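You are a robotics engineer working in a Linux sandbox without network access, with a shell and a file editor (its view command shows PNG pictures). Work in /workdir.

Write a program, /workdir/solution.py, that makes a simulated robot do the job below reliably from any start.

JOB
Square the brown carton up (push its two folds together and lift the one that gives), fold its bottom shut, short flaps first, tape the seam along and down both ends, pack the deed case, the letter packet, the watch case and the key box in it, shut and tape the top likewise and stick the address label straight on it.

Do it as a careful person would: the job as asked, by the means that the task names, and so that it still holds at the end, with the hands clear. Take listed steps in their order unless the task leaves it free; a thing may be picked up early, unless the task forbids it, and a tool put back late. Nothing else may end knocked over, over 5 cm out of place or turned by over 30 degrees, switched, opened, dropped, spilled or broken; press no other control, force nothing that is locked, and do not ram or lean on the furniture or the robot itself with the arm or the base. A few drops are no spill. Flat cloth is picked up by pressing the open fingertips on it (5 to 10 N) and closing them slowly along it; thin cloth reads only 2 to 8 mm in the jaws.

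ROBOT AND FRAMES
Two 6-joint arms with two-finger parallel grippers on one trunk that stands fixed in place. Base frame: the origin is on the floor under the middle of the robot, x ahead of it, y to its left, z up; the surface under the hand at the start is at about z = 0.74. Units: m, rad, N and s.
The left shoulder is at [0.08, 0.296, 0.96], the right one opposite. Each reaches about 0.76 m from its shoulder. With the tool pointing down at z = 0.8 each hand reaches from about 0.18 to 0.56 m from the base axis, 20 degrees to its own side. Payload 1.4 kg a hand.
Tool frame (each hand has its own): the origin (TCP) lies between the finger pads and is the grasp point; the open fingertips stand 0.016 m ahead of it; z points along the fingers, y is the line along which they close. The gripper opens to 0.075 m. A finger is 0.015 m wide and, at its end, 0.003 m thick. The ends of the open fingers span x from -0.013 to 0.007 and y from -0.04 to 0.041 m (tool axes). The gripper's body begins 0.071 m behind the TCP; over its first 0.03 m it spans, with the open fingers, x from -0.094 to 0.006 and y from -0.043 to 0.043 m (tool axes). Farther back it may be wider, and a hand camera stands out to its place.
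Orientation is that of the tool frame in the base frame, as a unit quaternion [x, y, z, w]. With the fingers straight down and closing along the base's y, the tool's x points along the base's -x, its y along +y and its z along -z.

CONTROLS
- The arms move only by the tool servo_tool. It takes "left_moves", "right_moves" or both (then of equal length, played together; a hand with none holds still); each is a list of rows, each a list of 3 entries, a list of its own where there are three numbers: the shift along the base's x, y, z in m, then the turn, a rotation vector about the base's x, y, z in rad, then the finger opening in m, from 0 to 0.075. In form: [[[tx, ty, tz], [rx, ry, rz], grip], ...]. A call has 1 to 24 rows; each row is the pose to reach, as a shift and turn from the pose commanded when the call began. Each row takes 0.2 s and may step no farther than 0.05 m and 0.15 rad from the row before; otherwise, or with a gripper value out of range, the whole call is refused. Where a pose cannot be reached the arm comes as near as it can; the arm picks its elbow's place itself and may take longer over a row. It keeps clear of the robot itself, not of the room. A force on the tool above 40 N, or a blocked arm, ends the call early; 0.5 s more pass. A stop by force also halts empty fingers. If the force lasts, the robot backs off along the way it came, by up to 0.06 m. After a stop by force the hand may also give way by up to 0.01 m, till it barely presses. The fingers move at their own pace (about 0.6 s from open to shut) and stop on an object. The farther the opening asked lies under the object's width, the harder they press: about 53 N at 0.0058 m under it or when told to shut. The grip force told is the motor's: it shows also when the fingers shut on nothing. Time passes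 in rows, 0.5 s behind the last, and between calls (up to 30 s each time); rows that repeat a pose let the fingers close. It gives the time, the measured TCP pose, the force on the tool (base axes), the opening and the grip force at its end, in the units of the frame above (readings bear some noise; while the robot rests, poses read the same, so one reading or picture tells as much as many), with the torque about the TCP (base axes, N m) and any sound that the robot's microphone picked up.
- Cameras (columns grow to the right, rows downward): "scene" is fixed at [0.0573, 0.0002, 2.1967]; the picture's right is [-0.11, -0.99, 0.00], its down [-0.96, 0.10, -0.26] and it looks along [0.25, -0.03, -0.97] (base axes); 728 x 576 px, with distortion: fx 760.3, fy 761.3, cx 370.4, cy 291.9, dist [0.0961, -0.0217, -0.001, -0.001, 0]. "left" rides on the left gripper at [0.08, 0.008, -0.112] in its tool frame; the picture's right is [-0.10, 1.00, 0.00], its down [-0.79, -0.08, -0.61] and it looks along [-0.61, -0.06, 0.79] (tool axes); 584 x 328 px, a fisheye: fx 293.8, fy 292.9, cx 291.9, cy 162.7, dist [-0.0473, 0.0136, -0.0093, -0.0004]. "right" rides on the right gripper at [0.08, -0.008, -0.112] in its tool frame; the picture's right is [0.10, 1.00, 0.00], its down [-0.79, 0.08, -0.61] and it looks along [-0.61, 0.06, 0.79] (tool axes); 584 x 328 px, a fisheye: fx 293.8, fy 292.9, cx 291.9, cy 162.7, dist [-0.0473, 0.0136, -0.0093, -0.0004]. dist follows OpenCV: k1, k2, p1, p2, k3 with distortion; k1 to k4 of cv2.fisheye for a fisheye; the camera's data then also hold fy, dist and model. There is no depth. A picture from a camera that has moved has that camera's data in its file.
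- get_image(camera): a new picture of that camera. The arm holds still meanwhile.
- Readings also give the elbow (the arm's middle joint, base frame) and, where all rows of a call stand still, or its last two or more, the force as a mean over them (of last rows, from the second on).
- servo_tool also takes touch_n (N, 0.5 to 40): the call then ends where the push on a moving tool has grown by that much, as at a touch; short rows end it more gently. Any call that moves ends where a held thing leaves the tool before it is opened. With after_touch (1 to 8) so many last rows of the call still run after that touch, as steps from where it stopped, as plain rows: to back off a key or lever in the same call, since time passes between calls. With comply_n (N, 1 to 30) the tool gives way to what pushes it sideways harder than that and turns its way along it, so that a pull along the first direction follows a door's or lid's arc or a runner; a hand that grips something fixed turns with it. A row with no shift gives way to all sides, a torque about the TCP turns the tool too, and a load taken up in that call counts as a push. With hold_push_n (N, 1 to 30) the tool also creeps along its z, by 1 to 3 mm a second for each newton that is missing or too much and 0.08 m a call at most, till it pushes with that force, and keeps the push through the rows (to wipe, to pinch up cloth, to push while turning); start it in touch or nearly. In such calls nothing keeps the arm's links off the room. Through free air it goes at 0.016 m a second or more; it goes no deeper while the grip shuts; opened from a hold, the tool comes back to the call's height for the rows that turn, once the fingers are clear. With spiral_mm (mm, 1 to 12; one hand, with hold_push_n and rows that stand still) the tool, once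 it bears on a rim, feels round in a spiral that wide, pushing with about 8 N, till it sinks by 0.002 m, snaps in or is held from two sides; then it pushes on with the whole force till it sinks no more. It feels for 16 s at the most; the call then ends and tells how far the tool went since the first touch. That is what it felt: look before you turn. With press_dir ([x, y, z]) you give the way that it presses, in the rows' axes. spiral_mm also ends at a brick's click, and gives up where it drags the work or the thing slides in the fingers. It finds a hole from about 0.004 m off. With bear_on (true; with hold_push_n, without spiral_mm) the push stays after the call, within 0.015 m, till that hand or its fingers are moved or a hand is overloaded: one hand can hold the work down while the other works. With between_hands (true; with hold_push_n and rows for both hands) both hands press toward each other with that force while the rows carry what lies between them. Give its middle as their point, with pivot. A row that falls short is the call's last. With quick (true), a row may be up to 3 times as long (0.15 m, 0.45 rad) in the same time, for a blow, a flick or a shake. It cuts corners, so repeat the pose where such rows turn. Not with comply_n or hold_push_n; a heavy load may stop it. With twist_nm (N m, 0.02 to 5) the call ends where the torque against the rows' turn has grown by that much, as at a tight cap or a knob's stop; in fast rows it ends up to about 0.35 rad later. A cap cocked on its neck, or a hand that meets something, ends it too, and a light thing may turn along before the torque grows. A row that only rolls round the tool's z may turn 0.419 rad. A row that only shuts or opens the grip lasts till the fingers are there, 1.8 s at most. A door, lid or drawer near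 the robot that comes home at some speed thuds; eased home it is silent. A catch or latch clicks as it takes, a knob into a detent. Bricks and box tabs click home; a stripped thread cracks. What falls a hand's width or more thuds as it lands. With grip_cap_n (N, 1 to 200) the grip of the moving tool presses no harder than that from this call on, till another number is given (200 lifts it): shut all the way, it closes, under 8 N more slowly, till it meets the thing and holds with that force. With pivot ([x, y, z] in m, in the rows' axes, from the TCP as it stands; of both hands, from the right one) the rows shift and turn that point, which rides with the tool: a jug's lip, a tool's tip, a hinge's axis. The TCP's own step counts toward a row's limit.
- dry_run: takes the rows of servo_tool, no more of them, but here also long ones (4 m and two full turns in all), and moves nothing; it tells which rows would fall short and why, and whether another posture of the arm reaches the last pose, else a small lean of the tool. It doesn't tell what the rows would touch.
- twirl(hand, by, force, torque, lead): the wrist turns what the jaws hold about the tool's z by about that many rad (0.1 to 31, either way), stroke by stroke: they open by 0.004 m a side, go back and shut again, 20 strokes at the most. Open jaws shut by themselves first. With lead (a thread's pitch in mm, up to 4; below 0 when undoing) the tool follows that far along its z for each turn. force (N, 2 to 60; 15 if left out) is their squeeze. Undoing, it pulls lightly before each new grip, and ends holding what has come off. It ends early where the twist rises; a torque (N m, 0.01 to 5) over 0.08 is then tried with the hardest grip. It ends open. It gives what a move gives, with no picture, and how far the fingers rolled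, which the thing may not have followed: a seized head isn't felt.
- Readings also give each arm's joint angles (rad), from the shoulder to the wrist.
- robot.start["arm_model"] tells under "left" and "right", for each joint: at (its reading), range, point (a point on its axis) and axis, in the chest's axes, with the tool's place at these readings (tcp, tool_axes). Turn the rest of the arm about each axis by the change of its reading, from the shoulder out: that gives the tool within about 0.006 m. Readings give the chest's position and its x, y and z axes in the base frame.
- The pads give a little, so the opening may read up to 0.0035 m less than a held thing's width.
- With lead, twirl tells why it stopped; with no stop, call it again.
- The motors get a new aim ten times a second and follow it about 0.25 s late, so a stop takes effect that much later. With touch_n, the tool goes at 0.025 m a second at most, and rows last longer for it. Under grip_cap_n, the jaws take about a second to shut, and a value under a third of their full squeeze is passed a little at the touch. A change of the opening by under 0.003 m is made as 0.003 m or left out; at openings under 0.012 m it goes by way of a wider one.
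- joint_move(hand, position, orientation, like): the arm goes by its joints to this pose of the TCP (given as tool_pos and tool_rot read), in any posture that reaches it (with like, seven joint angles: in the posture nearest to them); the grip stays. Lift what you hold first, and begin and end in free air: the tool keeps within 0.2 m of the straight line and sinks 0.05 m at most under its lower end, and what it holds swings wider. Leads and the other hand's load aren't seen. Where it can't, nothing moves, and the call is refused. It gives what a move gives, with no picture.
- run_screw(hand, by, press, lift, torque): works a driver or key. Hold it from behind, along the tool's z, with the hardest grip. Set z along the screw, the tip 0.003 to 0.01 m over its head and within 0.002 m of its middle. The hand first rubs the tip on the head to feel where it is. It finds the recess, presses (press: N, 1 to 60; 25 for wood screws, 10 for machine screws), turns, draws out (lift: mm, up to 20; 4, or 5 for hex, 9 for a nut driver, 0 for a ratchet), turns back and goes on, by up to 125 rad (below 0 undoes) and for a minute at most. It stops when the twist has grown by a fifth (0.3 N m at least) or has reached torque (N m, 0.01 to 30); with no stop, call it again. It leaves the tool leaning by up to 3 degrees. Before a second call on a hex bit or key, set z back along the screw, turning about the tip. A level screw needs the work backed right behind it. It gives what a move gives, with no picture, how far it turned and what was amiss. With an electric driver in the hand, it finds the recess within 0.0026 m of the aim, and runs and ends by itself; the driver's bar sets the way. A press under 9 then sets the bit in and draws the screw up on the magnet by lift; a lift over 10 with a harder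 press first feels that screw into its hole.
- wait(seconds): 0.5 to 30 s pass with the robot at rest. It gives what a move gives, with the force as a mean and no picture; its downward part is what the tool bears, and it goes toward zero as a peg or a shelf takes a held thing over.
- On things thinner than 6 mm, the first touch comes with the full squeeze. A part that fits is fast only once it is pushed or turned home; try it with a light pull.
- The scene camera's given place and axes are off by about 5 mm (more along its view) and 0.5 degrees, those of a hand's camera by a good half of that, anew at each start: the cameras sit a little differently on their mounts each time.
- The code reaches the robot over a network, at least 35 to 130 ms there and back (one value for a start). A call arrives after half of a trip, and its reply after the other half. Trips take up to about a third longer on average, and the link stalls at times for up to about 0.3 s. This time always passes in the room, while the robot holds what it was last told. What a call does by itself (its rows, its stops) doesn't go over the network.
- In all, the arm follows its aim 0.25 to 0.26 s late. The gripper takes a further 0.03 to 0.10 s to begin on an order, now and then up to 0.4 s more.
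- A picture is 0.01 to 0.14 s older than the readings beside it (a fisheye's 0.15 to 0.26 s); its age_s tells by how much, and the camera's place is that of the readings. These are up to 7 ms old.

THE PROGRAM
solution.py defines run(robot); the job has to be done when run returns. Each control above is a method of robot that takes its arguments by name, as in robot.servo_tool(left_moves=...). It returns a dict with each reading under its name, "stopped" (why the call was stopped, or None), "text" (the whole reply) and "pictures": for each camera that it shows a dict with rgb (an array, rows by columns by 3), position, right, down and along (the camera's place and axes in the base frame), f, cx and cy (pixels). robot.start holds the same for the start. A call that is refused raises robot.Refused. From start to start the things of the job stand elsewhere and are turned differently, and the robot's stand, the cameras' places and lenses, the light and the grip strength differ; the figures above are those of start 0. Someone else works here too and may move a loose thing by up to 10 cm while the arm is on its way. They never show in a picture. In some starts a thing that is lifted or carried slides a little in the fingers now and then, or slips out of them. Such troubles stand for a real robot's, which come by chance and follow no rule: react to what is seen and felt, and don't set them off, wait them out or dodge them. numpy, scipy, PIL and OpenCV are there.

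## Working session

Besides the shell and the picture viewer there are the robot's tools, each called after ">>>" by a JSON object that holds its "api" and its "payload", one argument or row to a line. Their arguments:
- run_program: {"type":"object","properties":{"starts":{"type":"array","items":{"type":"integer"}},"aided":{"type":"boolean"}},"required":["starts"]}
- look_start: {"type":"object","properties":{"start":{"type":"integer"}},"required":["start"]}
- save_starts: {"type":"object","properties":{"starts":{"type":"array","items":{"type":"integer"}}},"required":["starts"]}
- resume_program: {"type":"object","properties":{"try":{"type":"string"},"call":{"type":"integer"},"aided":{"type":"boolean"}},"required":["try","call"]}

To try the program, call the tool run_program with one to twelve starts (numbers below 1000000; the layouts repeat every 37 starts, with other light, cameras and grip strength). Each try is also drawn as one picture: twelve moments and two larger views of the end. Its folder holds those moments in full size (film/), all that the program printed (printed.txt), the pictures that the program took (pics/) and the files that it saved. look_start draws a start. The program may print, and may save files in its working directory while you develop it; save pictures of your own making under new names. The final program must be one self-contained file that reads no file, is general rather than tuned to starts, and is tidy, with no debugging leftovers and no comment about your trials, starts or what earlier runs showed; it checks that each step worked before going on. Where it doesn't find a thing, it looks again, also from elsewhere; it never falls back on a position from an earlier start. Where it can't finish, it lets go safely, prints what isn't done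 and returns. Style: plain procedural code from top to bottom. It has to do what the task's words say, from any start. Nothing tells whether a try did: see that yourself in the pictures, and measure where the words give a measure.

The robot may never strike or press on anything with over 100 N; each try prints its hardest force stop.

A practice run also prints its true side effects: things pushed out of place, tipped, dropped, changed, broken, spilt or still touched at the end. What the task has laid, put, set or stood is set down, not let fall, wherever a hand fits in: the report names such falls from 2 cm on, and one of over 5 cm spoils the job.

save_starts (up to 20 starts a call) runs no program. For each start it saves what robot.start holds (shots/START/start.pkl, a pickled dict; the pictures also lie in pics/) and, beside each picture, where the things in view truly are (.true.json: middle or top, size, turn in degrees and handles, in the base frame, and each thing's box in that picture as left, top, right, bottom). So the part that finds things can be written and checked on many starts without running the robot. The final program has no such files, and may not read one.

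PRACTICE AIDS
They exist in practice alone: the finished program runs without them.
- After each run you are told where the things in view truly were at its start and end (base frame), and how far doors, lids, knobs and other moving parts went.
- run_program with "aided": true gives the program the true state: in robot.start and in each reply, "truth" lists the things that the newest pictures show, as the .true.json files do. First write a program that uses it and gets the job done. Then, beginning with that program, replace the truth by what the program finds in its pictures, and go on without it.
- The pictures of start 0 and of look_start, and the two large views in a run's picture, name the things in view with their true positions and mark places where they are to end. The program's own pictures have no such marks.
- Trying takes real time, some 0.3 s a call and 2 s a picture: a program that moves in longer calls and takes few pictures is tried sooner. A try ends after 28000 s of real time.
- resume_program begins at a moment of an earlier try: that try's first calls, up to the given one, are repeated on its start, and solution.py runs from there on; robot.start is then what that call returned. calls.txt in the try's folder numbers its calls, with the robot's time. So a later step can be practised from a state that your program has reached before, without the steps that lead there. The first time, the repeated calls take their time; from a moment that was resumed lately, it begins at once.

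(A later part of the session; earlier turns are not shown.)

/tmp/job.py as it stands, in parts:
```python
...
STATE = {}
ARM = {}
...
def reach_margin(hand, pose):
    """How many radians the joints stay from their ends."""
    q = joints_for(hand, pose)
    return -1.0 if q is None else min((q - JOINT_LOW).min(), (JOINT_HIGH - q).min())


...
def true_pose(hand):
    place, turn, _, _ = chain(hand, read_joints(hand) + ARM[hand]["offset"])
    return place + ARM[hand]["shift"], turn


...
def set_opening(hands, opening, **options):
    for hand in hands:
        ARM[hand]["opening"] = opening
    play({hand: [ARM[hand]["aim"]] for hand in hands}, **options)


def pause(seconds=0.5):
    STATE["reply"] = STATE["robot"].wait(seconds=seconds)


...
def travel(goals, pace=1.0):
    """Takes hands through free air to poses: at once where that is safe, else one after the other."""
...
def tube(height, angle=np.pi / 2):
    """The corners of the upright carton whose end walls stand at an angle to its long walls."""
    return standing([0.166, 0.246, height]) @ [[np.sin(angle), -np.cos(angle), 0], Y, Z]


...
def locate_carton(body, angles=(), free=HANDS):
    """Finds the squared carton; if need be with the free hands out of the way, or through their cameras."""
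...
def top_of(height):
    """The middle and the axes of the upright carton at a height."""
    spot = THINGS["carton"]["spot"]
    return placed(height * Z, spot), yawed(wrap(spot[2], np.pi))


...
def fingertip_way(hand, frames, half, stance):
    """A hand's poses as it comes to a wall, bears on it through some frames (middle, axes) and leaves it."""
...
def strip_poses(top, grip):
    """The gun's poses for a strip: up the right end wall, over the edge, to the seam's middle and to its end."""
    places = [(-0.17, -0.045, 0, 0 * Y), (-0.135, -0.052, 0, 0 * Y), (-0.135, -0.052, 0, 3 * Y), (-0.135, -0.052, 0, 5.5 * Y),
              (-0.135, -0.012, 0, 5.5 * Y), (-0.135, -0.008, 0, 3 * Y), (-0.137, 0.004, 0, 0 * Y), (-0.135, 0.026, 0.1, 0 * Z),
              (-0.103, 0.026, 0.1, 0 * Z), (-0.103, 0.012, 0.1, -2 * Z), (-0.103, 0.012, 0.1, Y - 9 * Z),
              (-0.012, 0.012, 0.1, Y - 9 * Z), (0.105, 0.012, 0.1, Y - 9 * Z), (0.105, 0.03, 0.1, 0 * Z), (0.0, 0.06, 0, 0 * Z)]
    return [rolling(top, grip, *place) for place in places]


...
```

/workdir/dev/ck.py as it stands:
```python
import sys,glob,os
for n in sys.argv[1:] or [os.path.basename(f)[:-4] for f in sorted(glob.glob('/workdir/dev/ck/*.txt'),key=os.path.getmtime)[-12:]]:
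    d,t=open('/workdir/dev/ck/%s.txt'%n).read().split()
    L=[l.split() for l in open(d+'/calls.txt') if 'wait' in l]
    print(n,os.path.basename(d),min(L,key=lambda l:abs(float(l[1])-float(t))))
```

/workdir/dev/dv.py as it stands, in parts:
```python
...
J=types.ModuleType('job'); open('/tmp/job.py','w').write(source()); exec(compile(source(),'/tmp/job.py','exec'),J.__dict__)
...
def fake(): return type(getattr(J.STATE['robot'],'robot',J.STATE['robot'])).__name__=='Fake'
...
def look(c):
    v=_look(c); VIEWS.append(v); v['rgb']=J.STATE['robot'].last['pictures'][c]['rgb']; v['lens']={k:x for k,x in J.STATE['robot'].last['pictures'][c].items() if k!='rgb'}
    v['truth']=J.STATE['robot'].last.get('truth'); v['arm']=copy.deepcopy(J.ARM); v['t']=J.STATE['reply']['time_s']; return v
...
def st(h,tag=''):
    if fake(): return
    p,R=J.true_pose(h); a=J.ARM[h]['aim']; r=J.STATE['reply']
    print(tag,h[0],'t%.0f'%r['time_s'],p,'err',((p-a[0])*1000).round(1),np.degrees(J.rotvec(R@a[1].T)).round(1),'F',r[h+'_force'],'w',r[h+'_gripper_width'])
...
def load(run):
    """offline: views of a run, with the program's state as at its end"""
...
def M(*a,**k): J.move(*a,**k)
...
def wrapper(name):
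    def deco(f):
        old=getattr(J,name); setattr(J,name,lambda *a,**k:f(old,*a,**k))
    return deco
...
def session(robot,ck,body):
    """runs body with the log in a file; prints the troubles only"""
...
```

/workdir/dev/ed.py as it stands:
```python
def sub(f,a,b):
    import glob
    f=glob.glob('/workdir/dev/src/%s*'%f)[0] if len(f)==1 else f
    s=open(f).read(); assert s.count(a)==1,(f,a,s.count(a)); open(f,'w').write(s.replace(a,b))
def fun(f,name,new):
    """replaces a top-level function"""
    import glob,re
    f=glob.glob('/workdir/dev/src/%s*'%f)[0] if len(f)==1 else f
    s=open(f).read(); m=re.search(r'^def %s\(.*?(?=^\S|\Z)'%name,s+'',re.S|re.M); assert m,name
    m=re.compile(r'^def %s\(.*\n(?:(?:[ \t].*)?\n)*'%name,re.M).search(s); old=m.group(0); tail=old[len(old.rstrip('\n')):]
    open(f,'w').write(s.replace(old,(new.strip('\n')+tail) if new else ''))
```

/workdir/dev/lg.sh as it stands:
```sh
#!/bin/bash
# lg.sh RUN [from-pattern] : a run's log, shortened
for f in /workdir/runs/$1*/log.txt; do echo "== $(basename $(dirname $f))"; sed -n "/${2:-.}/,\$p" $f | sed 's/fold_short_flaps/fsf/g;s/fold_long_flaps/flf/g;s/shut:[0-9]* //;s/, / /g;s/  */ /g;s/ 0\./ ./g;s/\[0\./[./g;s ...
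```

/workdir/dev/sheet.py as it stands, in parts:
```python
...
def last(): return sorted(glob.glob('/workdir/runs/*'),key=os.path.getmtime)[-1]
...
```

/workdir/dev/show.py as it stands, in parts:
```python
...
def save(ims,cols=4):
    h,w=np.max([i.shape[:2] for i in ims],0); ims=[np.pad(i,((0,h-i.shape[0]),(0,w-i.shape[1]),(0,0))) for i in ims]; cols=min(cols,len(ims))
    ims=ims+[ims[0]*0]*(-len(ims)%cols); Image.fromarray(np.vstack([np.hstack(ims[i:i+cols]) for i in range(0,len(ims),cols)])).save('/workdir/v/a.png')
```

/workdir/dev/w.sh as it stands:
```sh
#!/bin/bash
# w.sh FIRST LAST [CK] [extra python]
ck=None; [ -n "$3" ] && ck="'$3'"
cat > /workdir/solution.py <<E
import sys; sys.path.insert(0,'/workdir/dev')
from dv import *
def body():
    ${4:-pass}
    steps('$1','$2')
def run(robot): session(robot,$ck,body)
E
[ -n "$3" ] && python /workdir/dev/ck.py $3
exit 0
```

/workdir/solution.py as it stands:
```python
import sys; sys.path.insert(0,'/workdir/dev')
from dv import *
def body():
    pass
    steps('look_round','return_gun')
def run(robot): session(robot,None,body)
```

>>> {"api": "run_program", "payload": {
  "starts": [73,62,76,91],
  "aided": true
}}

```text
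start 73: the program ran to its end; ended at 483 s after 256 calls; force stops 0; side effects: none; picture: runs/115_start73/film.png
truly, at the start (base frame, m): brown carton middle [0.434, 0.166, 0.742], turned -100.0 degrees; deed case middle [0.474, -0.37, 0.758], turned -39.0 degrees; brown carton inside top [0.39, 0.174, 0.823], turned -100.0 degrees; letter packet middle [0.293, 0.429, 0.752], turned -104.0 degrees; watch case middle [0.303, 0.592, 0.756], turned 78.0 degrees; key box middle [0.4, 0.414, 0.753], turned -67.0 degrees; address label middle [0.579, 0.429, 0.815], turned -61.0 degrees; red tape gun middle [0.508, -0.207, 0.769], turned -5.0 degrees; brown carton right wall middle [0.398, -0.031, 0.745], turned to 2.0 degrees (shut 90.0, open 0.0); brown carton right bottom flap middle [0.312, -0.015, 0.745], turned to -0.0 degrees (shut 90.0, open 0.0); brown carton right top flap middle [0.484, -0.046, 0.745], turned to -0.0 degrees (shut 90.0, open 0.0); brown carton back wall middle [0.405, 0.009, 0.751], turned to 178.0 degrees (shut 90.0, open 0.0); brown carton back bottom flap middle [0.315, 0.025, 0.751], turned to 0.0 degrees (shut 90.0, open 0.0); brown carton back top flap middle [0.495, -0.008, 0.751], turned to 0.0 degrees (shut 90.0, open 0.0)
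truly, at the end (base frame, m): brown carton middle [0.407, 0.04, 0.742], turned 111.0 degrees; deed case middle [0.474, -0.37, 0.758], turned -39.0 degrees; brown carton inside top [0.449, 0.057, 0.823], turned 111.0 degrees; letter packet middle [0.293, 0.429, 0.752], turned -104.0 degrees; watch case middle [0.303, 0.592, 0.756], turned 78.0 degrees; key box middle [0.4, 0.414, 0.753], turned -67.0 degrees; address label middle [0.579, 0.429, 0.815], turned -61.0 degrees; brown carton left wall middle [0.45, -0.07, 0.824], turned to 87.6 degrees (shut 90.0, open 0.0); brown carton right wall middle [0.362, 0.157, 0.824], turned to 87.6 degrees (shut 90.0, open 0.0); brown carton left bottom flap middle [0.479, -0.015, 0.822], turned to 90.0 degrees (shut 90.0, open 0.0); brown carton left top flap middle [0.369, -0.101, 0.824], turned to 1.2 degrees (shut 90.0, open 0.0); brown carton back wall middle [0.405, 0.046, 0.905], turned to 92.4 degrees (shut 90.0, open 0.0); brown carton back bottom flap middle [0.452, 0.065, 0.865], turned to 90.3 degrees (shut 90.0, open 0.0); brown carton right top flap middle [0.28, 0.125, 0.823], turned to 0.1 degrees (shut 90.0, open 0.0); brown carton back top flap middle [0.32, 0.013, 0.905], turned to 0.4 degrees (shut 90.0, open 0.0); brown carton front bottom flap middle [0.454, 0.059, 0.782], turned to 90.3 degrees (shut 90.0, open 0.0)
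truly, parts that move: brown carton right wall turns from 90 (shut) to 0 (open) degrees: 2 at the start, 2 to 92.3 on the way, 87.6 at the end; brown carton right bottom flap turns from 90 (shut) to 0 (open) degrees: -0 at the start, -0.4 to 172 on the way, 97.8 at the end; brown carton right top flap turns from 90 (shut) to 0 (open) degrees: -0 at the start, -0 to 0.1 on the way, 0.1 at the end; brown carton back wall turns from 90 (shut) to 0 (open) degrees: 178 at the start, 87.7 to 178 on the way, 92.4 at the end; brown carton back bottom flap turns from 90 (shut) to 0 (open) degrees: 0 at the start, -2.9 to 90.3 on the way, 90.3 at the end; brown carton back top flap turns from 90 (shut) to 0 (open) degrees: 0 at the start, 0 to 3.1 on the way, 0.4 at the end; brown carton left bottom flap turns from 90 (shut) to 0 (open) degrees: 0 at the start, -0.2 to 99.3 on the way, 90 at the end; brown carton front bottom flap turns from 90 (shut) to 0 (open) degrees: 0 at the start, -0.5 to 90.3 on the way, 90.3 at the end
FAILED t482 RuntimeError('plate or ik') body:5 steps:242 turn_over:1215 tip_once:1204 carry_carton:1152 travel:383 play:36

start 62: the program ran to its end; ended at 541 s after 297 calls; force stops 0; side effects: cp carton left top is still touched; cp carton right top is still touched; picture: runs/115_start62/film.png
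truly, at the start (base frame, m): brown carton middle [0.491, 0.038, 0.742], turned -88.0 degrees; deed case middle [0.61, -0.494, 0.758], turned 108.0 degrees; brown carton inside top [0.446, 0.036, 0.823], turned -88.0 degrees; letter packet middle [0.445, 0.342, 0.752], turned 67.0 degrees; watch case middle [0.652, 0.45, 0.756], turned 148.0 degrees; key box middle [0.713, -0.055, 0.753], turned -74.0 degrees; address label middle [0.656, 0.273, 0.815], turned -100.0 degrees; brown carton right bottom flap middle [0.41, -0.165, 0.745], turned to -0.0 degrees (shut 90.0, open 0.0); brown carton back bottom flap middle [0.405, -0.125, 0.751], turned to 0.0 degrees (shut 90.0, open 0.0); red tape gun middle [0.606, -0.308, 0.769], turned 5.0 degrees
truly, at the end (base frame, m): brown carton middle [0.319, 0.005, 0.738], turned 90.0 degrees; deed case middle [0.61, -0.494, 0.758], turned 108.0 degrees; brown carton inside top [0.343, 0.005, 0.828], turned 90.0 degrees; letter packet middle [0.445, 0.342, 0.752], turned 67.0 degrees; watch case middle [0.652, 0.45, 0.756], turned 148.0 degrees; key box middle [0.713, -0.055, 0.753], turned -74.0 degrees; address label middle [0.656, 0.273, 0.815], turned -100.0 degrees; brown carton left wall middle [0.3, -0.114, 0.818], turned to 87.6 degrees (shut 90.0, open 0.0); brown carton right wall middle [0.3, 0.13, 0.818], turned to 87.6 degrees (shut 90.0, open 0.0); brown carton left top flap middle [0.215, -0.114, 0.798], turned to -0.3 degrees (shut 90.0, open 0.0); brown carton left bottom flap middle [0.346, -0.073, 0.827], turned to 89.8 degrees (shut 90.0, open 0.0); brown carton back bottom flap middle [0.34, 0.011, 0.869], turned to 90.1 degrees (shut 90.0, open 0.0); brown carton front bottom flap middle [0.359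, 0.005, 0.789], turned to 90.1 degrees (shut 90.0, open 0.0); brown carton back wall middle [0.281, 0.011, 0.897], turned to 92.4 degrees (shut 90.0, open 0.0); brown carton right top flap middle [0.215, 0.129, 0.798], turned to 0.5 degrees (shut 90.0, open 0.0); brown carton back top flap middle [0.193, 0.011, 0.875], turned to 1.5 degrees (shut 90.0, open 0.0)
truly, parts that move: brown carton right bottom flap turns from 90 (shut) to 0 (open) degrees: -0 at the start, -0 to 172 on the way, 97.1 at the end; brown carton back bottom flap turns from 90 (shut) to 0 (open) degrees: 0 at the start, -2.9 to 90.3 on the way, 90.1 at the end; brown carton left bottom flap turns from 90 (shut) to 0 (open) degrees: 0 at the start, -0.5 to 98.7 on the way, 89.8 at the end; brown carton left wall turns from 90 (shut) to 0 (open) degrees: 2 at the start, 2 to 92.8 on the way, 87.6 at the end; brown carton front bottom flap turns from 90 (shut) to 0 (open) degrees: 0 at the start, -1.8 to 90.3 on the way, 90.1 at the end; brown carton left top flap turns from 90 (shut) to 0 (open) degrees: 0 at the start, -1 to 0 on the way, -0.3 at the end; brown carton front top flap turns from 90 (shut) to 0 (open) degrees: 0 at the start, -6.4 to 4.2 on the way, 1 at the end; brown carton back wall turns from 90 (shut) to 0 (open) degrees: 178 at the start, 87.2 to 178 on the way, 92.4 at the end
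  !! t402 tape_once a thing has slipped out of the right hand tape_once:1561 take_gun:1442 send:240
  !! t512 tip_once the carton did not tip over tip_once:1206
  !! t536 tip_once the carton did not tip over tip_once:1206
FAILED t541 RuntimeError('plate or ik') body:5 steps:242 turn_over:1215 tip_once:1204 carry_carton:1152 travel:383 play:36

start 76: the program ran to its end; ended at 748 s after 383 calls; force stops 0; side effects: none; picture: runs/115_start76/film.png
truly, at the start (base frame, m): deed case middle [0.571, -0.465, 0.758], turned -89.0 degrees; brown carton inside top [0.425, 0.057, 0.823], turned -104.0 degrees; letter packet middle [0.454, 0.282, 0.752], turned -26.0 degrees; watch case middle [0.384, 0.458, 0.756], turned -155.0 degrees; key box middle [0.695, 0.185, 0.753], turned -110.0 degrees; address label middle [0.596, 0.388, 0.815], turned -121.0 degrees; brown carton back bottom flap middle [0.339, -0.086, 0.751], turned to 0.0 degrees (shut 90.0, open 0.0); brown carton back wall middle [0.428, -0.109, 0.751], turned to 178.0 degrees (shut 90.0, open 0.0); brown carton front bottom flap middle [0.379, 0.069, 0.742], turned to 0.0 degrees (shut 90.0, open 0.0); brown carton back top flap middle [0.516, -0.132, 0.751], turned to 0.0 degrees (shut 90.0, open 0.0); brown carton left bottom flap middle [0.393, 0.107, 0.748], turned to 0.0 degrees (shut 90.0, open 0.0); brown carton left wall middle [0.478, 0.085, 0.748], turned to 2.0 degrees (shut 90.0, open 0.0); brown carton front top flap middle [0.556, 0.023, 0.742], turned to 0.0 degrees (shut 90.0, open 0.0); brown carton left top flap middle [0.563, 0.063, 0.748], turned to 0.0 degrees (shut 90.0, open 0.0); red tape gun middle [0.573, -0.261, 0.769], turned 11.0 degrees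; label feeder middle [0.618, 0.374, 0.777], turned -121.0 degrees
truly, at the end (base frame, m): brown carton middle [0.485, 0.0, 0.871], turned 92.0 degrees; deed case middle [0.571, -0.465, 0.758], turned -89.0 degrees; brown carton inside top [0.403, -0.003, 0.916], turned 92.0 degrees; letter packet middle [0.454, 0.282, 0.752], turned -26.0 degrees; watch case middle [0.384, 0.458, 0.756], turned -155.0 degrees; key box middle [0.327, 0.322, 0.753], turned -141.0 degrees; address label middle [0.596, 0.388, 0.815], turned -121.0 degrees; brown carton left bottom flap middle [0.407, -0.081, 0.918], turned to 90.0 degrees (shut 90.0, open 0.0); brown carton left wall middle [0.407, -0.121, 0.871], turned to 87.7 degrees (shut 90.0, open 0.0); brown carton front bottom flap middle [0.444, -0.001, 0.922], turned to 90.3 degrees (shut 90.0, open 0.0); brown carton back bottom flap middle [0.362, 0.002, 0.922], turned to 90.3 degrees (shut 90.0, open 0.0); brown carton left top flap middle [0.407, -0.122, 0.784], turned to -1.0 degrees (shut 90.0, open 0.0); brown carton back wall middle [0.321, 0.001, 0.871], turned to 92.3 degrees (shut 90.0, open 0.0); brown carton right bottom flap middle [0.398, 0.082, 0.913], turned to 97.9 degrees (shut 90.0, open 0.0); brown carton front top flap middle [0.484, 0.0, 0.78], turned to 0.1 degrees (shut 90.0, open 0.0); brown carton back top flap middle [0.321, 0.001, 0.78], turned to 0.9 degrees (shut 90.0, open 0.0)
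truly, parts that move: brown carton back bottom flap turns from 90 (shut) to 0 (open) degrees: 0 at the start, -2.7 to 90.3 on the way, 90.3 at the end; brown carton back wall turns from 90 (shut) to 0 (open) degrees: 178 at the start, 87.7 to 178 on the way, 92.3 at the end; brown carton front bottom flap turns from 90 (shut) to 0 (open) degrees: 0 at the start, -0.9 to 90.3 on the way, 90.3 at the end; brown carton back top flap turns from 90 (shut) to 0 (open) degrees: 0 at the start, -0.1 to 3.1 on the way, 0.9 at the end; brown carton left bottom flap turns from 90 (shut) to 0 (open) degrees: 0 at the start, -0.3 to 94.4 on the way, 90 at the end; brown carton left wall turns from 90 (shut) to 0 (open) degrees: 2 at the start, 2 to 92.3 on the way, 87.7 at the end; brown carton front top flap turns from 90 (shut) to 0 (open) degrees: 0 at the start, -1.6 to 1.9 on the way, 0.1 at the end; brown carton left top flap turns from 90 (shut) to 0 (open) degrees: 0 at the start, -1.1 to 0 on the way, -1 at the end
  !! t500 tape_once the tape does not lie as it should tape_once:1569
  !! t582 tape_once the tape does not lie as it should tape_once:1569
  !! t663 tape_once the tape does not lie as it should tape_once:1569
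  !! t747 tape_once the tape does not lie as it should tape_once:1569
FAILED t747 Trouble('the tape does not lie as it should') body:5 steps:242 tape_seam:1577 tape_once:1569

start 91: the program ran to its end; ended at 1233 s after 682 calls; force stops 1, the hardest at 41 N; side effects: cp carton back top is still touched; picture: runs/115_start91/film.png
truly, at the start (base frame, m): brown carton middle [0.345, 0.022, 0.742], turned -93.0 degrees; deed case middle [0.442, -0.556, 0.758], turned -26.0 degrees; brown carton inside top [0.301, 0.025, 0.823], turned -93.0 degrees; letter packet middle [0.287, 0.225, 0.752], turned -148.0 degrees; watch case middle [0.488, 0.397, 0.756], turned -105.0 degrees; key box middle [0.276, 0.371, 0.753], turned 29.0 degrees; address label middle [0.475, 0.203, 0.815], turned -64.0 degrees; brown carton back bottom flap middle [0.246, -0.132, 0.751], turned to 0.0 degrees (shut 90.0, open 0.0); brown carton front bottom flap middle [0.254, 0.027, 0.742], turned to 0.0 degrees (shut 90.0, open 0.0); brown carton back wall middle [0.337, -0.137, 0.751], turned to 178.0 degrees (shut 90.0, open 0.0); brown carton left bottom flap middle [0.26, 0.067, 0.748], turned to 0.0 degrees (shut 90.0, open 0.0); brown carton left wall middle [0.347, 0.063, 0.748], turned to 2.0 degrees (shut 90.0, open 0.0); brown carton right bottom flap middle [0.247, -0.173, 0.745], turned to -0.0 degrees (shut 90.0, open 0.0); brown carton right wall middle [0.335, -0.177, 0.745], turned to 2.0 degrees (shut 90.0, open 0.0); brown carton back top flap middle [0.428, -0.142, 0.751], turned to 0.0 degrees (shut 90.0, open 0.0); brown carton front top flap middle [0.436, 0.018, 0.742], turned to 0.0 degrees (shut 90.0, open 0.0)
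truly, at the end (base frame, m): brown carton middle [0.489, 0.004, 0.792], turned -111.0 degrees; address label middle [0.477, 0.205, 0.821], turned -64.0 degrees; brown carton left top flap middle [0.441, 0.106, 0.833], turned to 99.1 degrees (shut 90.0, open 0.0); brown carton left wall middle [0.454, 0.144, 0.792], turned to 87.6 degrees (shut 90.0, open 0.0); label feeder middle [0.498, 0.214, 0.777], turned -64.0 degrees; brown carton back top flap middle [0.371, 0.041, 0.843], turned to 90.3 degrees (shut 90.0, open 0.0); brown carton front top flap middle [0.451, 0.018, 0.843], turned to 90.3 degrees (shut 90.0, open 0.0); brown carton back wall middle [0.333, 0.055, 0.792], turned to 92.4 degrees (shut 90.0, open 0.0); brown carton right top flap middle [0.381, -0.046, 0.839], turned to 90.0 degrees (shut 90.0, open 0.0); brown carton right wall middle [0.368, -0.085, 0.792], turned to 87.6 degrees (shut 90.0, open 0.0); red tape gun middle [0.262, -0.621, 0.769], turned 44.0 degrees; leaflet middle [0.746, -0.052, 0.873], turned -96.0 degrees
truly, parts that move: brown carton back bottom flap turns from 90 (shut) to 0 (open) degrees: 0 at the start, -3 to 90.3 on the way, 90.3 at the end; brown carton front bottom flap turns from 90 (shut) to 0 (open) degrees: 0 at the start, -0.6 to 90.3 on the way, 90.2 at the end; brown carton back wall turns from 90 (shut) to 0 (open) degrees: 178 at the start, 87.3 to 178 on the way, 92.4 at the end; brown carton left bottom flap turns from 90 (shut) to 0 (open) degrees: 0 at the start, -0.1 to 97.6 on the way, 90 at the end; brown carton left wall turns from 90 (shut) to 0 (open) degrees: 2 at the start, 2 to 92.7 on the way, 87.6 at the end; brown carton right bottom flap turns from 90 (shut) to 0 (open) degrees: -0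 at the start, -0 to 169.8 on the way, 90 at the end; brown carton right wall turns from 90 (shut) to 0 (open) degrees: 2 at the start, 2 to 92.7 on the way, 87.6 at the end; brown carton back top flap turns from 90 (shut) to 0 (open) degrees: 0 at the start, 0 to 90.3 on the way, 90.3 at the end
  !! t910 tape_once the tape does not lie as it should tape_once:1569
  !! t1154 <lambda> the label is not between the fingers take_label:1860
  !! t1191 <lambda> the label is not between the fingers take_label:1860
  !! t1215 <lambda> stopped in row 1 (left hand): the force on the tool passed its limit at 41 N (the readings are from after the stop); the commanded pose is n
  !! t1232 <lambda> the feeder is gone take_label:1851 expect:918
FAILED t1232 Trouble('the feeder is gone') body:5 steps:242 stick_label:1866 take_label:1851 expect:918
```

```bash
cd /workdir; dev/lg.sh 115_start73 '# turn_over' 170; dev/lg.sh 115_start62 '# turn_over' 170; dev/lg.sh 115_start76 '# tape1' 150 | head -60
```

```text
== 115_start73
# turn_over t457
 carton t457 90 [.407 .001 3.164] .84 [ .536 .637 7.036 200. ] true ([.404 .0 .916] 92.0) lb 90 rb 100 fb 90 bb 90
 carton t457 90 [.407 .001 3.165] .83 [ .526 .649 6.957 200. ] true ([.404 .0 .916] 92.0) lb 90 rb 100 fb 90 bb 90
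 carton t465 90 [.407 .002 3.165] .85 [ .526 .637 6.85 200. ] true ([.404 .0 .916] 92.0) lb 90 rb 100 fb 90 bb 90
 carton t476 90 [.411 .038 .367] .86 [ .471 .778 5.624 200. ] true ([.449 .057 .823] 111.0) lb 90 fb 90 bb 90 lt 1
 share right tape 1.00
 carton t480 90 [.411 .038 .368] .86 [ .482 .817 5.728 200. ] true ([.449 .057 .823] 111.0) lb 90 fb 90 bb 90 lt 1
 slick left (0.3 1.2 -.5)
 WARN {('l' 'plate'): (-.039 23 24)} :5 turn_over:1215 tip_once:1204 carry_carton:1152 travel:383
FAILED t482 RuntimeError('plate or ik') body:5 steps:242 turn_over:1215 tip_once:1204 carry_carton:1152 travel:383 play:36
end C [.407 .04 .742] yaw 111.0 tilt 0 | I [.449 .057 .823] | babo 90 | frbo 90 | lebo 90 | leto 1 | lewa 88 | riwa 88
== 115_start62
# turn_over t472
 carton t472 90 [.432 .002 3.144] .98 [ .627 .814 7.799 200. ] true ([.423 -.001 .916] 90.0) lb 90 rb 99 fb 90 bb 90 ft 1
 carton t472 90 [.432 .002 3.143] .97 [ .637 .811 7.912 200. ] true ([.423 -.001 .916] 90.0) lb 90 rb 99 fb 90 bb 90 ft 1
 carton t479 90 [.432 .002 3.144] .99 [ .623 .826 7.751 200. ] true ([.423 -.001 .916] 90.0) lb 90 rb 99 fb 90 bb 90
 carton t490 90 [ .329 .014 -.001] .84 [ .71 1.4 11.251 200. ] true ([.354 .01 .844] 90.0) lb 90 rb 97 fb 90 bb 90
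 share right tape .93
 carton t493 90 [.328 .015 .004] .85 [ .71 1.384 11.282 200. ] true ([.354 .011 .844] 90.0) lb 90 rb 97 fb 90 bb 90
 carton t497 90 [.328 .015 .003] .84 [ .709 1.395 11.266 200. ] true ([.354 .011 .844] 90.0) lb 90 rb 97 bb 90 bt 2
 carton t509 90 [.289 .012 .002] .77 [ .692 1.444 11.419 200. ] true ([.354 .006 .839] 90.0) lb 90 rb 97 fb 90 bb 90
 share right tape .00
 !! t512 tip_once the carton did not tip over tip_once:1206
 carton t516 90 [.323 .012 .002] .83 [ .704 1.438 11.401 200. ] true ([.354 .006 .839] 90.0) lb 90 fb 90 bb 90 bt 2
 carton t521 90 [.323 .012 .002] .83 [ .704 1.454 11.388 200. ] true ([.354 .006 .839] 90.0) lb 90 fb 90 bb 90 bt 2
 carton t533 90 [.266 .01 .005] .88 [ .689 1.612 11.161 200. ] true ([.343 .005 .828] 90.0) lb 90 fb 90 bb 90 bt 2
 share right tape .00
 !! t536 tip_once the carton did not tip over tip_once:1206
 carton t540 90 [.299 .01 .006] .90 [ .702 1.582 11.167 200. ] true ([.343 .005 .828] 90.0) lb 90 fb 90 bb 90 bt 2
 WARN {('l' 'plate'): (-.045 6 7) ('r' 'plate'): (-.044 10 11)} :5 turn_over:1215 tip_once:1204 carry_carton:1152 travel:383
FAILED t541 RuntimeError('plate or ik') body:5 steps:242 turn_over:1215 tip_once:1204 carry_carton:1152 travel:383 play:36
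end C [.319 .005 .738] yaw 90.0 tilt 13 | I [.343 .005 .828] | babo 90 | bato 2 | frbo 90 | lebo 90 | lewa 88 | riwa 88
== 115_start76
# tape1 t302
 carton t303 90 [ .411 .001 -.026] .99 [ .508 .763 7.43 200. ] true ([.406 .001 .916] -91.0) lb 90 rb 98 fb 90 bb 90 lt -1 ft 1
 find gun scene None err False
 find gun scene [ .432 -.478 1.161] .69 err None
 find gun right [ .425 -.485 1.17 ] .72 err (array([-2. 1.]) 1)
 grip (array([ .15 -.034 . ]) np.float64(0.9467864547339323) 1447)
 wall lag 3.2 [-1.1 -7.0 -5.8] [-1.9 -.4 24.1]
 wall lag .3 [1.0 -4.8 -4.8] [-1.3 .3 22.4]
 wall lag -2.8 [-.8 -1.5 3.9] [-1.3 .0 22.7]
 NOTE t357 heard: snap
 carton t371 90 [ .412 . -.028] .94 [ .529 .643 6.899 200. ] true ([.408 .002 .916] -91.0) rb 98
 share right tape 1.00
 share scene tape 1.00
 carton t375 90 [ .412 . -.028] .95 [ .526 .657 6.988 200. ] true ([.408 .002 .916] -91.0) lb 90 rb 98 fb 90 bb 90 bt 2
 carton t382 90 [ .412 .001 -.023] .96 [ .464 .723 6.546 200. ] true ([.408 .002 .916] -91.0) lb 90 rb 98 fb 90 bb 90 lt -1
 carton t391 90 [ .453 -.001 .819] .87 [ .719 .684 5.567 200. ] true ([.447 .001 .916] -43.0) lb 90 rb 98 fb 90 bb 90 lt -1
 carton t396 90 [ .453 -.001 .818] .88 [ .648 .62 5.777 200. ] true ([.447 .001 .916] -43.0) lb 90 rb 98 fb 90 bb 90 bt 1
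 carton t407 90 [.455 .003 2.365] .96 [ .664 .621 7.705 200. ] true ([.45 .001 .916] 46.0) lb 90 rb 98 fb 90 bb 90 bt 1
 carton t412 90 [.455 .001 2.366] .94 [ .682 .636 7.404 200. ] true ([.45 .001 .916] 46.0) lb 90 rb 98 fb 90 bb 90 lt -1
 carton t421 90 [ .407 -.002 3.165] .92 [ .462 .963 6.87 200. ] true ([.402 -.002 .916] 92.0) lb 90 rb 98 fb 90 bb 90 lt -1
 carton t421 90 [ .407 -. 3.161] .88 [ .509 .729 6.882 200. ] true ([.402 -.002 .916] 92.0) lb 90 rb 98 fb 90 bb 90 lt -1
 carton t426 90 [ .407 -.002 3.166] .94 [ .455 .95 6.662 200. ] true ([.402 -.002 .916] 92.0) lb 90 rb 98 fb 90 bb 90 lt -1
 carton t429 90 [.407 .004 3.166] .96 [ .492 1.15 7.109 200. ] true ([.402 -.002 .916] 92.0) lb 90 rb 98 fb 90 bb 90 lt -1
 find gun scene None err False
 find gun scene [ .434 -.469 1.191] .68 err None
 find gun right [ .428 -.478 1.191] .73 err (array([-2. 1.]) 1)
 grip (array([ .134 -.034 -. ]) np.float64(0.9349152542372882) 1475)
 wall lag 4.4 [.5 -5.9 -5.8] [-.3 .3 23.4]
 wall lag .1 [.5 -6.0 -5.4] [.7 .2 23.2]
 wall lag -2.9 [-.4 -1.2 4.5] [.7 .6 24.3]
 NOTE t481 heard: snap
 carton t495 90 [.408 .002 3.172] .90 [ .486 .837 6.9 200. ] true ([.403 -.002 .916] 92.0) lb 90 lt -1
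 share right tape .00
 !! t500 tape_once the tape does not lie as it should tape_once:1569
 carton t502 90 [ .407 -. 3.163] .93 [ .488 .727 6.714 200. ] true ([.403 -.002 .916] 92.0) lb 90 rb 98 fb 90 bb 90 lt -1
 carton t508 90 [.408 .004 3.173] .92 [ .425 .942 6.074 200. ] true ([.403 -.002 .916] 92.0) lb 90 rb 98 fb 90 bb 90 lt -1
 carton t512 90 [.408 .001 3.169] .92 [ .573 .714 7.527 200. ] true ([.403 -.002 .916] 92.0) lb 90 rb 98 fb 90 bb 90 lt -1
 find gun scene None err False
 find gun scene [ .441 -.466 1.237] .72 err None
 find gun right [ .435 -.473 1.239] .70 err (array([-2. 1.]) 1)
 grip (array([ .158 -.033 -. ]) np.float64(0.9489867225716282) 1431)
 wall lag 2.4 [-1.0 -5.8 -3.4] [.8 .8 24.4]
 wall lag -.2 [1.6 -4.9 -5.2] [1.5 1.9 23.8]
 NOTE t545 heard: snap rip
 wall lag -2.6 [.2 -.2 5.4] [1.3 1.9 24.5]
 NOTE t564 heard: snap
 carton t577 90 [.408 .002 3.173] .94 [ .463 .935 6.632 200. ] true ([.403 -.002 .916] 92.0) lb 90 lt -1
 share right tape .00
 !! t582 tape_once the tape does not lie as it should tape_once:1569
 carton t584 90 [.408 .002 3.174] .93 [ .465 .924 6.561 200. ] true ([.403 -.002 .916] 92.0) lb 90 fb 90 bb 90 lt -1
 carton t590 90 [ .407 -.002 3.169] .92 [ .442 .951 6.549 200. ] true ([.403 -.002 .916] 92.0) lb 90 rb 98 fb 90 bb 90 lt -1
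 carton t594 90 [.408 .001 3.171] .94 [ .507 .936 7.439 200. ] true ([.403 -.002 .916] 92.0) lb 90 rb 98 fb 90 bb 90 lt -1
 find gun scene None err False
 find gun scene [ .445 -.46 1.262] .73 err None
 find gun right [ .439 -.467 1.265] .72 err (array([-2. 1.]) 0)
 grip (array([ .162 -.033 . ]) np.float64(0.9551506657323056) 1427)
 wall lag 2.0 [.7 -5.7 -3.8] [.0 2.0 23.4]
 wall lag -.1 [-.2 -4.0 -4.8] [.2 3.3 24.6]
 NOTE t627 heard: snap rip
```

```bash
cd /workdir; cat dev/sheet.py; python - <<'E'
import sys; sys.path.insert(0,'/workdir/dev')
from dv import *
import pickle,glob
V=pickle.load(open(glob.glob('runs/115_start76/views.pkl')[0],'rb'))[0]
print([(i,v['camera'][0],round(v['t'])) for i,v in enumerate(V) if v['camera']!='scene' and v['t']>300])
E
```

```text
import sys,glob,os
from PIL import Image, ImageDraw
# usage: sheet.py run pattern cols scale [crop l,t,r,b] [indices]
def last(): return sorted(glob.glob('/workdir/runs/*'),key=os.path.getmtime)[-1]
a=sys.argv[1:]
run=last() if a[0]=='last' else glob.glob('/workdir/runs/%s*'%a[0])[0]
fs=[]
for pat in a[1].split(','): fs+=glob.glob(run+'/'+(pat if '/' in pat else 'pics/*'+pat)+'*.png')
fs=sorted(set(fs),key=lambda f:(int(os.path.basename(f).split('_')[0]) if os.path.basename(f)[0].isdigit() else 0,f))
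fs=[f for f in fs if not os.path.basename(f).startswith('000_')]
cols=int(a[2]);sc=float(a[3])
crop=tuple(map(int,a[4].split(','))) if len(a)>4 and a[4]!='-' else None
if len(a)>5: fs=eval('fs[%s]'%a[5]) if ':' in a[5] else [fs[int(i)] for i in a[5].split(',')]
ims=[]
for f in fs:
    im=Image.open(f).convert('RGB')
    if crop and (im.size[0]>600 or 'scene' not in a[1]): im=im.crop(crop)
    im=im.resize((int(im.size[0]*sc),int(im.size[1]*sc)),Image.LANCZOS)
    ImageDraw.Draw(im).text((3,3),os.path.basename(f)[:-4],fill=(255,255,0)); ims.append(im)
w=max(i.size[0] for i in ims);h=max(i.size[1] for i in ims)
W=Image.new('RGB',(w*min(cols,len(ims)),h*-(-len(ims)//cols)))
for i,im in enumerate(ims): W.paste(im,((i%cols)*w,(i//cols)*h))
W.save('/workdir/v/a.png'); print(run,len(ims),W.size)
[(37, 'r', 314), (38, 'r', 327), (40, 'r', 375), (54, 'r', 439), (55, 'r', 451), (57, 'r', 500), (63, 'r', 522), (64, 'r', 534), (66, 'r', 582), (72, 'r', 604), (73, 'r', 616), (75, 'r', 663), (81, 'r', 685), (82, 'r', 697), (84, 'r', 747)]
```

```bash
cd /workdir; cat > dev/vs.py <<'E'
"""vs.py RUN idx,idx,.. cols scale [crop] : views of a harness run; without idx lists them"""
import sys,glob,pickle
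from PIL import Image,ImageDraw
a=sys.argv[1:]; V=pickle.load(open(glob.glob('/workdir/runs/%s*/views.pkl'%a[0])[0],'rb'))[0]
if len(a)<3: print(' '.join('%d%s:%d'%(i,v['camera'][0],v['t']) for i,v in enumerate(V) if v['t']>=float((a+[0])[1]))); sys.exit()
ims=[]
for i in map(int,a[1].split(',')):
    im=Image.fromarray(V[i]['rgb'])
    if len(a)>4 and (V[i]['camera']=='scene')==(len(a)==5): im=im.crop(tuple(map(int,a[4].split(','))))
    w=int(float(a[3])*584); im=im.resize((w,w*im.size[1]//im.size[0]),Image.LANCZOS); ImageDraw.Draw(im).text((3,3),'%d t%d'%(i,V[i]['t']),fill=(255,255,0)); ims.append(im)
c=int(a[2]); h=max(i.size[1] for i in ims); W=Image.new('RGB',(w*c,h*-(-len(ims)//c)))
for i,im in enumerate(ims): W.paste(im,(i%c*w,i//c*h))
W.save('/workdir/v/a.png')
E
python dev/vs.py 115_start76 38,40,55,57,64,84 2 1
```

```text
(no output)
```

View /workdir/v/a.png

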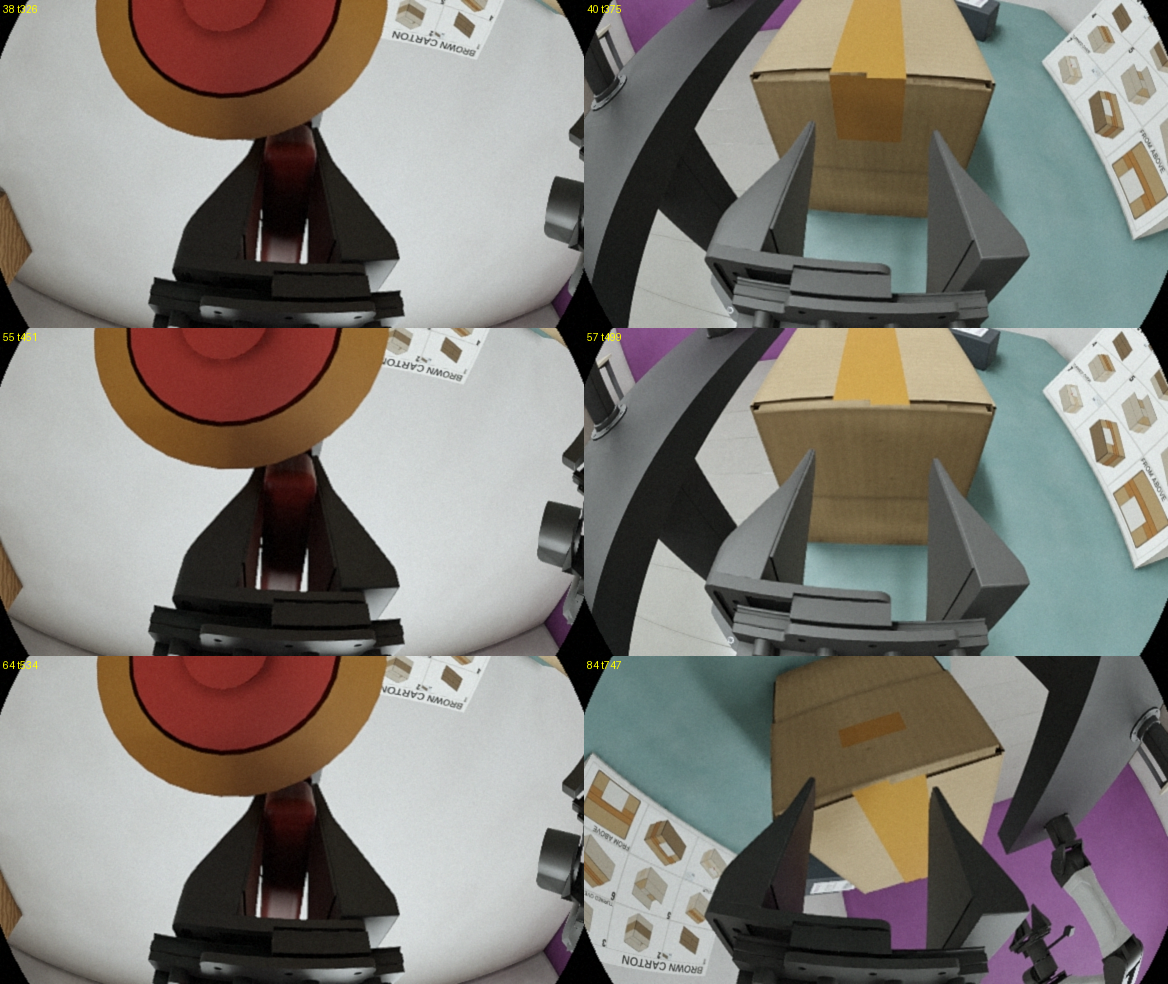

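```bash
cd /workdir; cat > /tmp/e.py <<'E'
import sys; sys.path.insert(0,'/workdir/dev')
from ed import *
sub('g','''(-0.135, -0.052, 0, 5.5 * Y),
              (-0.135, -0.012, 0, 5.5 * Y), (-0.135, -0.008, 0, 3 * Y)''','''(-0.135, -0.052, 0, 8 * Y),
              (-0.135, -0.012, 0, 8 * Y), (-0.135, -0.008, 0, 4 * Y)''')
E
python /tmp/e.py; cat > dev/tr_tip.py <<'E'
from dv import *
@wrapper('fingertip_way')
def _(old,h,f,half,st):
    if sys._getframe(2).f_code.co_name!='score': print('  stance',h,st)
    return old(h,f,half,st)
@wrapper('move')
def _(old,ways,*a,**k):
    if sys._getframe(2).f_code.co_name!='carry_carton': return old(ways,*a,**k)
    for i in range(len(ways[L])):
        old({h:w[i:i+1] for h,w in ways.items()},*a,**k)
        if i<2 or i>len(ways[L])-3: continue
        J.look('scene'); r=J.STATE['reply']; T={t['name']:t for t in J.STATE['robot'].last.get('truth')}; c=T.get('brown carton') or {}
        tips=[J.true_pose(h) for h in (L,R)]; t=[p+A@J.TIP for p,A in tips]; aim=[J.ARM[h]['aim'] for h in (L,R)]
        print(i,*['%s e%s F%s'%((p*1000).round().astype(int),((p-a[0]-a[1]@J.TIP)*1000).round().astype(int),np.round(r[h+'_force']).astype(int)) for h,p,a in zip((L,R),t,aim)],'|',c.get('centre'),c.get('yaw'),c.get('tilt'))
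E
dev/w.sh turn_over turn_over 115_73_tape1 'import tr_tip'; python dev/ck.py 115_62_tape1
```

```text
115_73_tape1 115_start73 ['242', '457.3', 's', 'wait']
115_62_tape1 115_start62 ['257', '471.8', 's', 'wait']
```

>>> {"api": "resume_program", "payload": {
  "try": "115_start73",
  "call": 242,
  "aided": true
}}

```text
start 73: the program ran to its end; ended at 496 s after 41 calls; force stops 0; side effects: none; picture: runs/116_start73/film.png
truly, at the start (base frame, m): brown carton middle [0.434, 0.166, 0.742], turned -100.0 degrees; deed case middle [0.474, -0.37, 0.758], turned -39.0 degrees; brown carton inside top [0.39, 0.174, 0.823], turned -100.0 degrees; letter packet middle [0.293, 0.429, 0.752], turned -104.0 degrees; watch case middle [0.303, 0.592, 0.756], turned 78.0 degrees; key box middle [0.4, 0.414, 0.753], turned -67.0 degrees; address label middle [0.579, 0.429, 0.815], turned -61.0 degrees; red tape gun middle [0.508, -0.207, 0.769], turned -5.0 degrees; brown carton right wall middle [0.398, -0.031, 0.745], turned to 2.0 degrees (shut 90.0, open 0.0); brown carton right bottom flap middle [0.312, -0.015, 0.745], turned to -0.0 degrees (shut 90.0, open 0.0); brown carton right top flap middle [0.484, -0.046, 0.745], turned to -0.0 degrees (shut 90.0, open 0.0); brown carton back wall middle [0.405, 0.009, 0.751], turned to 178.0 degrees (shut 90.0, open 0.0); brown carton back bottom flap middle [0.315, 0.025, 0.751], turned to 0.0 degrees (shut 90.0, open 0.0); brown carton back top flap middle [0.495, -0.008, 0.751], turned to 0.0 degrees (shut 90.0, open 0.0)
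truly, at the end (base frame, m): brown carton middle [0.411, 0.041, 0.742], turned 111.0 degrees; deed case middle [0.474, -0.37, 0.758], turned -39.0 degrees; brown carton inside top [0.453, 0.057, 0.823], turned 111.0 degrees; letter packet middle [0.293, 0.429, 0.752], turned -104.0 degrees; watch case middle [0.303, 0.592, 0.756], turned 78.0 degrees; key box middle [0.4, 0.414, 0.753], turned -67.0 degrees; address label middle [0.579, 0.429, 0.815], turned -61.0 degrees; brown carton left wall middle [0.454, -0.069, 0.824], turned to 87.6 degrees (shut 90.0, open 0.0); brown carton right wall middle [0.367, 0.158, 0.824], turned to 87.6 degrees (shut 90.0, open 0.0); brown carton right bottom flap middle [0.42, 0.135, 0.825], turned to 97.8 degrees (shut 90.0, open 0.0); brown carton left bottom flap middle [0.483, -0.015, 0.822], turned to 90.0 degrees (shut 90.0, open 0.0); brown carton left top flap middle [0.372, -0.1, 0.824], turned to 1.3 degrees (shut 90.0, open 0.0); brown carton back wall middle [0.409, 0.047, 0.905], turned to 92.4 degrees (shut 90.0, open 0.0); brown carton back bottom flap middle [0.456, 0.065, 0.865], turned to 90.3 degrees (shut 90.0, open 0.0); brown carton right top flap middle [0.285, 0.127, 0.823], turned to 0.1 degrees (shut 90.0, open 0.0); brown carton back top flap middle [0.324, 0.015, 0.905], turned to 0.4 degrees (shut 90.0, open 0.0)
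truly, parts that move: brown carton right wall turns from 90 (shut) to 0 (open) degrees: 2 at the start, 2 to 92.3 on the way, 87.6 at the end; brown carton right bottom flap turns from 90 (shut) to 0 (open) degrees: -0 at the start, -0.4 to 172 on the way, 97.8 at the end; brown carton right top flap turns from 90 (shut) to 0 (open) degrees: -0 at the start, -0 to 0.1 on the way, 0.1 at the end; brown carton back wall turns from 90 (shut) to 0 (open) degrees: 178 at the start, 87.7 to 178 on the way, 92.4 at the end; brown carton back bottom flap turns from 90 (shut) to 0 (open) degrees: 0 at the start, -2.9 to 90.3 on the way, 90.3 at the end; brown carton back top flap turns from 90 (shut) to 0 (open) degrees: 0 at the start, 0 to 3.1 on the way, 0.4 at the end; brown carton left bottom flap turns from 90 (shut) to 0 (open) degrees: 0 at the start, -0.2 to 99.3 on the way, 90 at the end; brown carton front bottom flap turns from 90 (shut) to 0 (open) degrees: 0 at the start, -0.5 to 90.3 on the way, 90.2 at the end
FAILED t495 RuntimeError('plate or ik') body:5 steps:242 turn_over:1215 tip_once:1204 carry_carton:1152 travel:383 play:36
```

```bash
cd /workdir; dev/lg.sh 116 . 150 | head -40
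```

```text
== 116_start73
# turn_over t457
 carton t457 90 [.408 .006 3.17 ] .89 [ .436 .965 6.155 200. ] true ([.404 .0 .916] 92.0) lb 90 rb 100 fb 90 bb 90
 carton t457 90 [.407 .001 3.165] .84 [ .533 .641 6.989 200. ] true ([.404 .0 .916] 92.0) lb 90 rb 100 fb 90 bb 90
 slick left (0.55 .1 .1)
 slick left (0.55 .1 -.5)
 slick left (0.55 .1 .8)
 slick left (0.55 .5 .1)
 slick left (0.55 .5 -.5)
 slick left (0.55 .5 .8)
 slick left (0.55 .85 .1)
 slick left (0.55 .85 -.5)
 slick left (0.55 .85 .8)
 slick left (0.55 1.05 .1)
 slick left (0.55 1.05 -.5)
 slick left (0.55 1.05 .8)
 slick left (0.55 1.2 .1)
 slick left (0.55 1.2 -.5)
 slick left (0.55 1.2 .8)
 slick left (0.3 .1 .1)
 slick left (0.3 .1 -.5)
 slick left (0.3 .1 .8)
 slick left (0.3 .5 .1)
 slick left (0.3 .5 -.5)
 slick left (0.3 .5 .8)
 slick left (0.3 .85 .1)
 slick left (0.3 .85 -.5)
 slick left (0.3 .85 .8)
 slick left (0.3 1.05 .1)
 slick left (0.3 1.05 -.5)
 slick left (0.3 1.05 .8)
 slick left (0.3 1.2 .1)
 slick left (0.3 1.2 -.5)
 slick left (0.3 1.2 .8)
 stance left (1.15 1.2 .1)
 slick right (0.55 .1 .1)
 slick right (0.55 .1 -.5)
 slick right (0.55 .1 .8)
 slick right (0.55 .5 .1)
 slick right (0.55 .5 -.5)
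```

```bash
cd /workdir; python - <<'E'
import sys; sys.path.insert(0,'/workdir/dev')
s=open('dev/dv.py').read(); i=s.index("@wrapper('fingertip_way')"); open('dev/dv.py','w').write(s[:i]+'''@wrapper('fingertip_way')
def _(old,h,f,half,st):
    if sys._getframe(2).f_code.co_name!='score' and f[0][1][2,2]!=f[-1][1][2,2] and (not fake() or st[0]<.8): print('  stance',h,st)
    return old(h,f,half,st)
''')
s=open('dev/tr_tip.py').read(); a=s.index("@wrapper('fingertip_way')"); b=s.index("@wrapper('move')"); open('dev/tr_tip.py','w').write(s[:a]+s[b:])
E
dev/lg.sh 116 . 150 | grep -v slick | head -40
```

```text
== 116_start73
# turn_over t457
 carton t457 90 [.408 .006 3.17 ] .89 [ .436 .965 6.155 200. ] true ([.404 .0 .916] 92.0) lb 90 rb 100 fb 90 bb 90
 carton t457 90 [.407 .001 3.165] .84 [ .533 .641 6.989 200. ] true ([.404 .0 .916] 92.0) lb 90 rb 100 fb 90 bb 90
 stance left (1.15 1.2 .1)
 stance right (1.15 1.2 .1)
 carton t465 90 [.408 .003 3.169] .91 [ .452 .874 6.469 200. ] true ([.404 .0 .916] 92.0) lb 90 rb 100 fb 90 bb 90
2 [355 127 871] e[0 1 0] F[-1 2 0] [ 361 -126 871] e[1 0 0] F[-1 -3 2] | [.487 .002 .871] 92.0 90
3 [355 127 871] e[0 1 0] F[0 4 0] [ 360 -126 871] e[0 0 0] F[ 2 -4 0] | [.487 .002 .871] 92.0 90
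4 [355 127 871] e[0 0 0] F[0 8 0] [ 361 -125 871] e[0 0 0] F[ 0 -7 -1] | [.487 .002 .871] 92.0 90
5 [353 127 895] e[-1 1 -1] F[ 1 5 -1] [ 360 -126 895] e[ 0 0 -1] F[ 0 -6 -1] | [.485 .002 .87] 92.0 80
6 [357 126 925] e[ 0 0 -1] F[2 8 0] [ 360 -126 924] e[-1 0 -2] F[ 0 -7 -2] | [.471 .0 .856] 91.0 60
7 [357 123 947] e[-5 -4 2] F[0 0 0] [ 362 -122 947] e[-4 4 2] F[-1 0 0] | [.412 .017 .742] 111.0 0
8 [364 121 958] e[-6 -5 7] F[-1 -1 0] [ 367 -120 958] e[-6 5 6] F[-2 0 -1] | [.412 .017 .742] 111.0 0
9 [376 121 953] e[-4 -5 7] F[-1 -1 0] [ 378 -120 953] e[-4 6 8] F[-1 0 1] | [.412 .017 .742] 111.0 0
10 [390 121 934] e[-2 -5 6] F[-1 0 -1] [ 390 -120 935] e[-3 6 7] F[-2 1 0] | [.412 .017 .742] 111.0 0
11 [403 118 910] e[-2 -8 12] F[-2 -1 1] [ 404 -120 905] e[-1 6 7] F[-2 0 1] | [.412 .016 .742] 111.0 0
12 [404 116 909] e[ -1 -10 36] F[-2 8 14] [ 405 -118 900] e[ 0 8 27] F[ 0 -6 8] | [.412 .016 .742] 111.0 0
13 [404 117 909] e[-1 -9 36] F[-3 2 16] [ 405 -119 898] e[ 0 7 25] F[ 0 -2 10] | [.412 .016 .742] 111.0 0
 carton t488 90 [.412 .048 .357] .66 [ .661 .647 7.231 200. ] true ([.453 .057 .823] 111.0) rb 98 fb 90 bb 90 lt 1
 share right tape 1.00
 carton t493 90 [.413 .047 .36 ] .74 [ .64 .657 7.615 200. ] true ([.453 .057 .823] 111.0) lb 90 rb 98 bb 90 lt 1
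 stance left (0.3 1.2 -.5)
 stance right (0.93 1.05 .1)
 WARN {('l' 'plate'): (-.038 23 24)} :5 turn_over:1215 tip_once:1204 carry_carton:1152 travel:383
FAILED t495 RuntimeError('plate or ik') body:5 steps:242 turn_over:1215 tip_once:1204 carry_carton:1152 travel:383 play:36
end C [.411 .041 .742] yaw 111.0 tilt 0 | I [.453 .057 .823] | babo 90 | lebo 90 | leto 1 | lewa 88 | ribo 98 | riwa 88
```

```bash
cd /workdir; cat > solution.py <<'E'
import sys; sys.path.insert(0,'/workdir/dev')
from dv import *
def cz():
    J.look('scene'); T={t['name']:t for t in J.STATE['robot'].last.get('truth')}; c=T.get('brown carton') or {}
    return c.get('centre'),c.get('tilt'),J.STATE['reply']['left_force'][1]
def body():
    J.set_opening(J.HANDS,0)
    for st_ in [(1.15,1.2,.1),(.93,1.2,.1),(1.35,1.2,.1),(1.15,1.2,.8),(.93,.5,.8),(.93,.5,.1),(.55,.5,.1)]:
        J.locate_carton(J.tube(J.ONE_END_SHUT)); m,A=J.top_of(.14)
        fr=[(m,A),(m+.015*Z,A),(m,A)]
        W={h:J.fingertip_way(h,fr,.123,st_) for h in J.HANDS}
        print(st_,min(J.reach_margin(h,p) for h in W for p in W[h]))
        J.travel({h:W[h][0] for h in W}); M({h:W[h][:6] for h in W},.01,.07); a=cz(); J.pause(3); print(a,cz())
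        M({h:W[h][6:] for h in W},.01,.07)
def run(robot): session(robot,'115_73_tape1',body)
E
```

```text
(no output)
```

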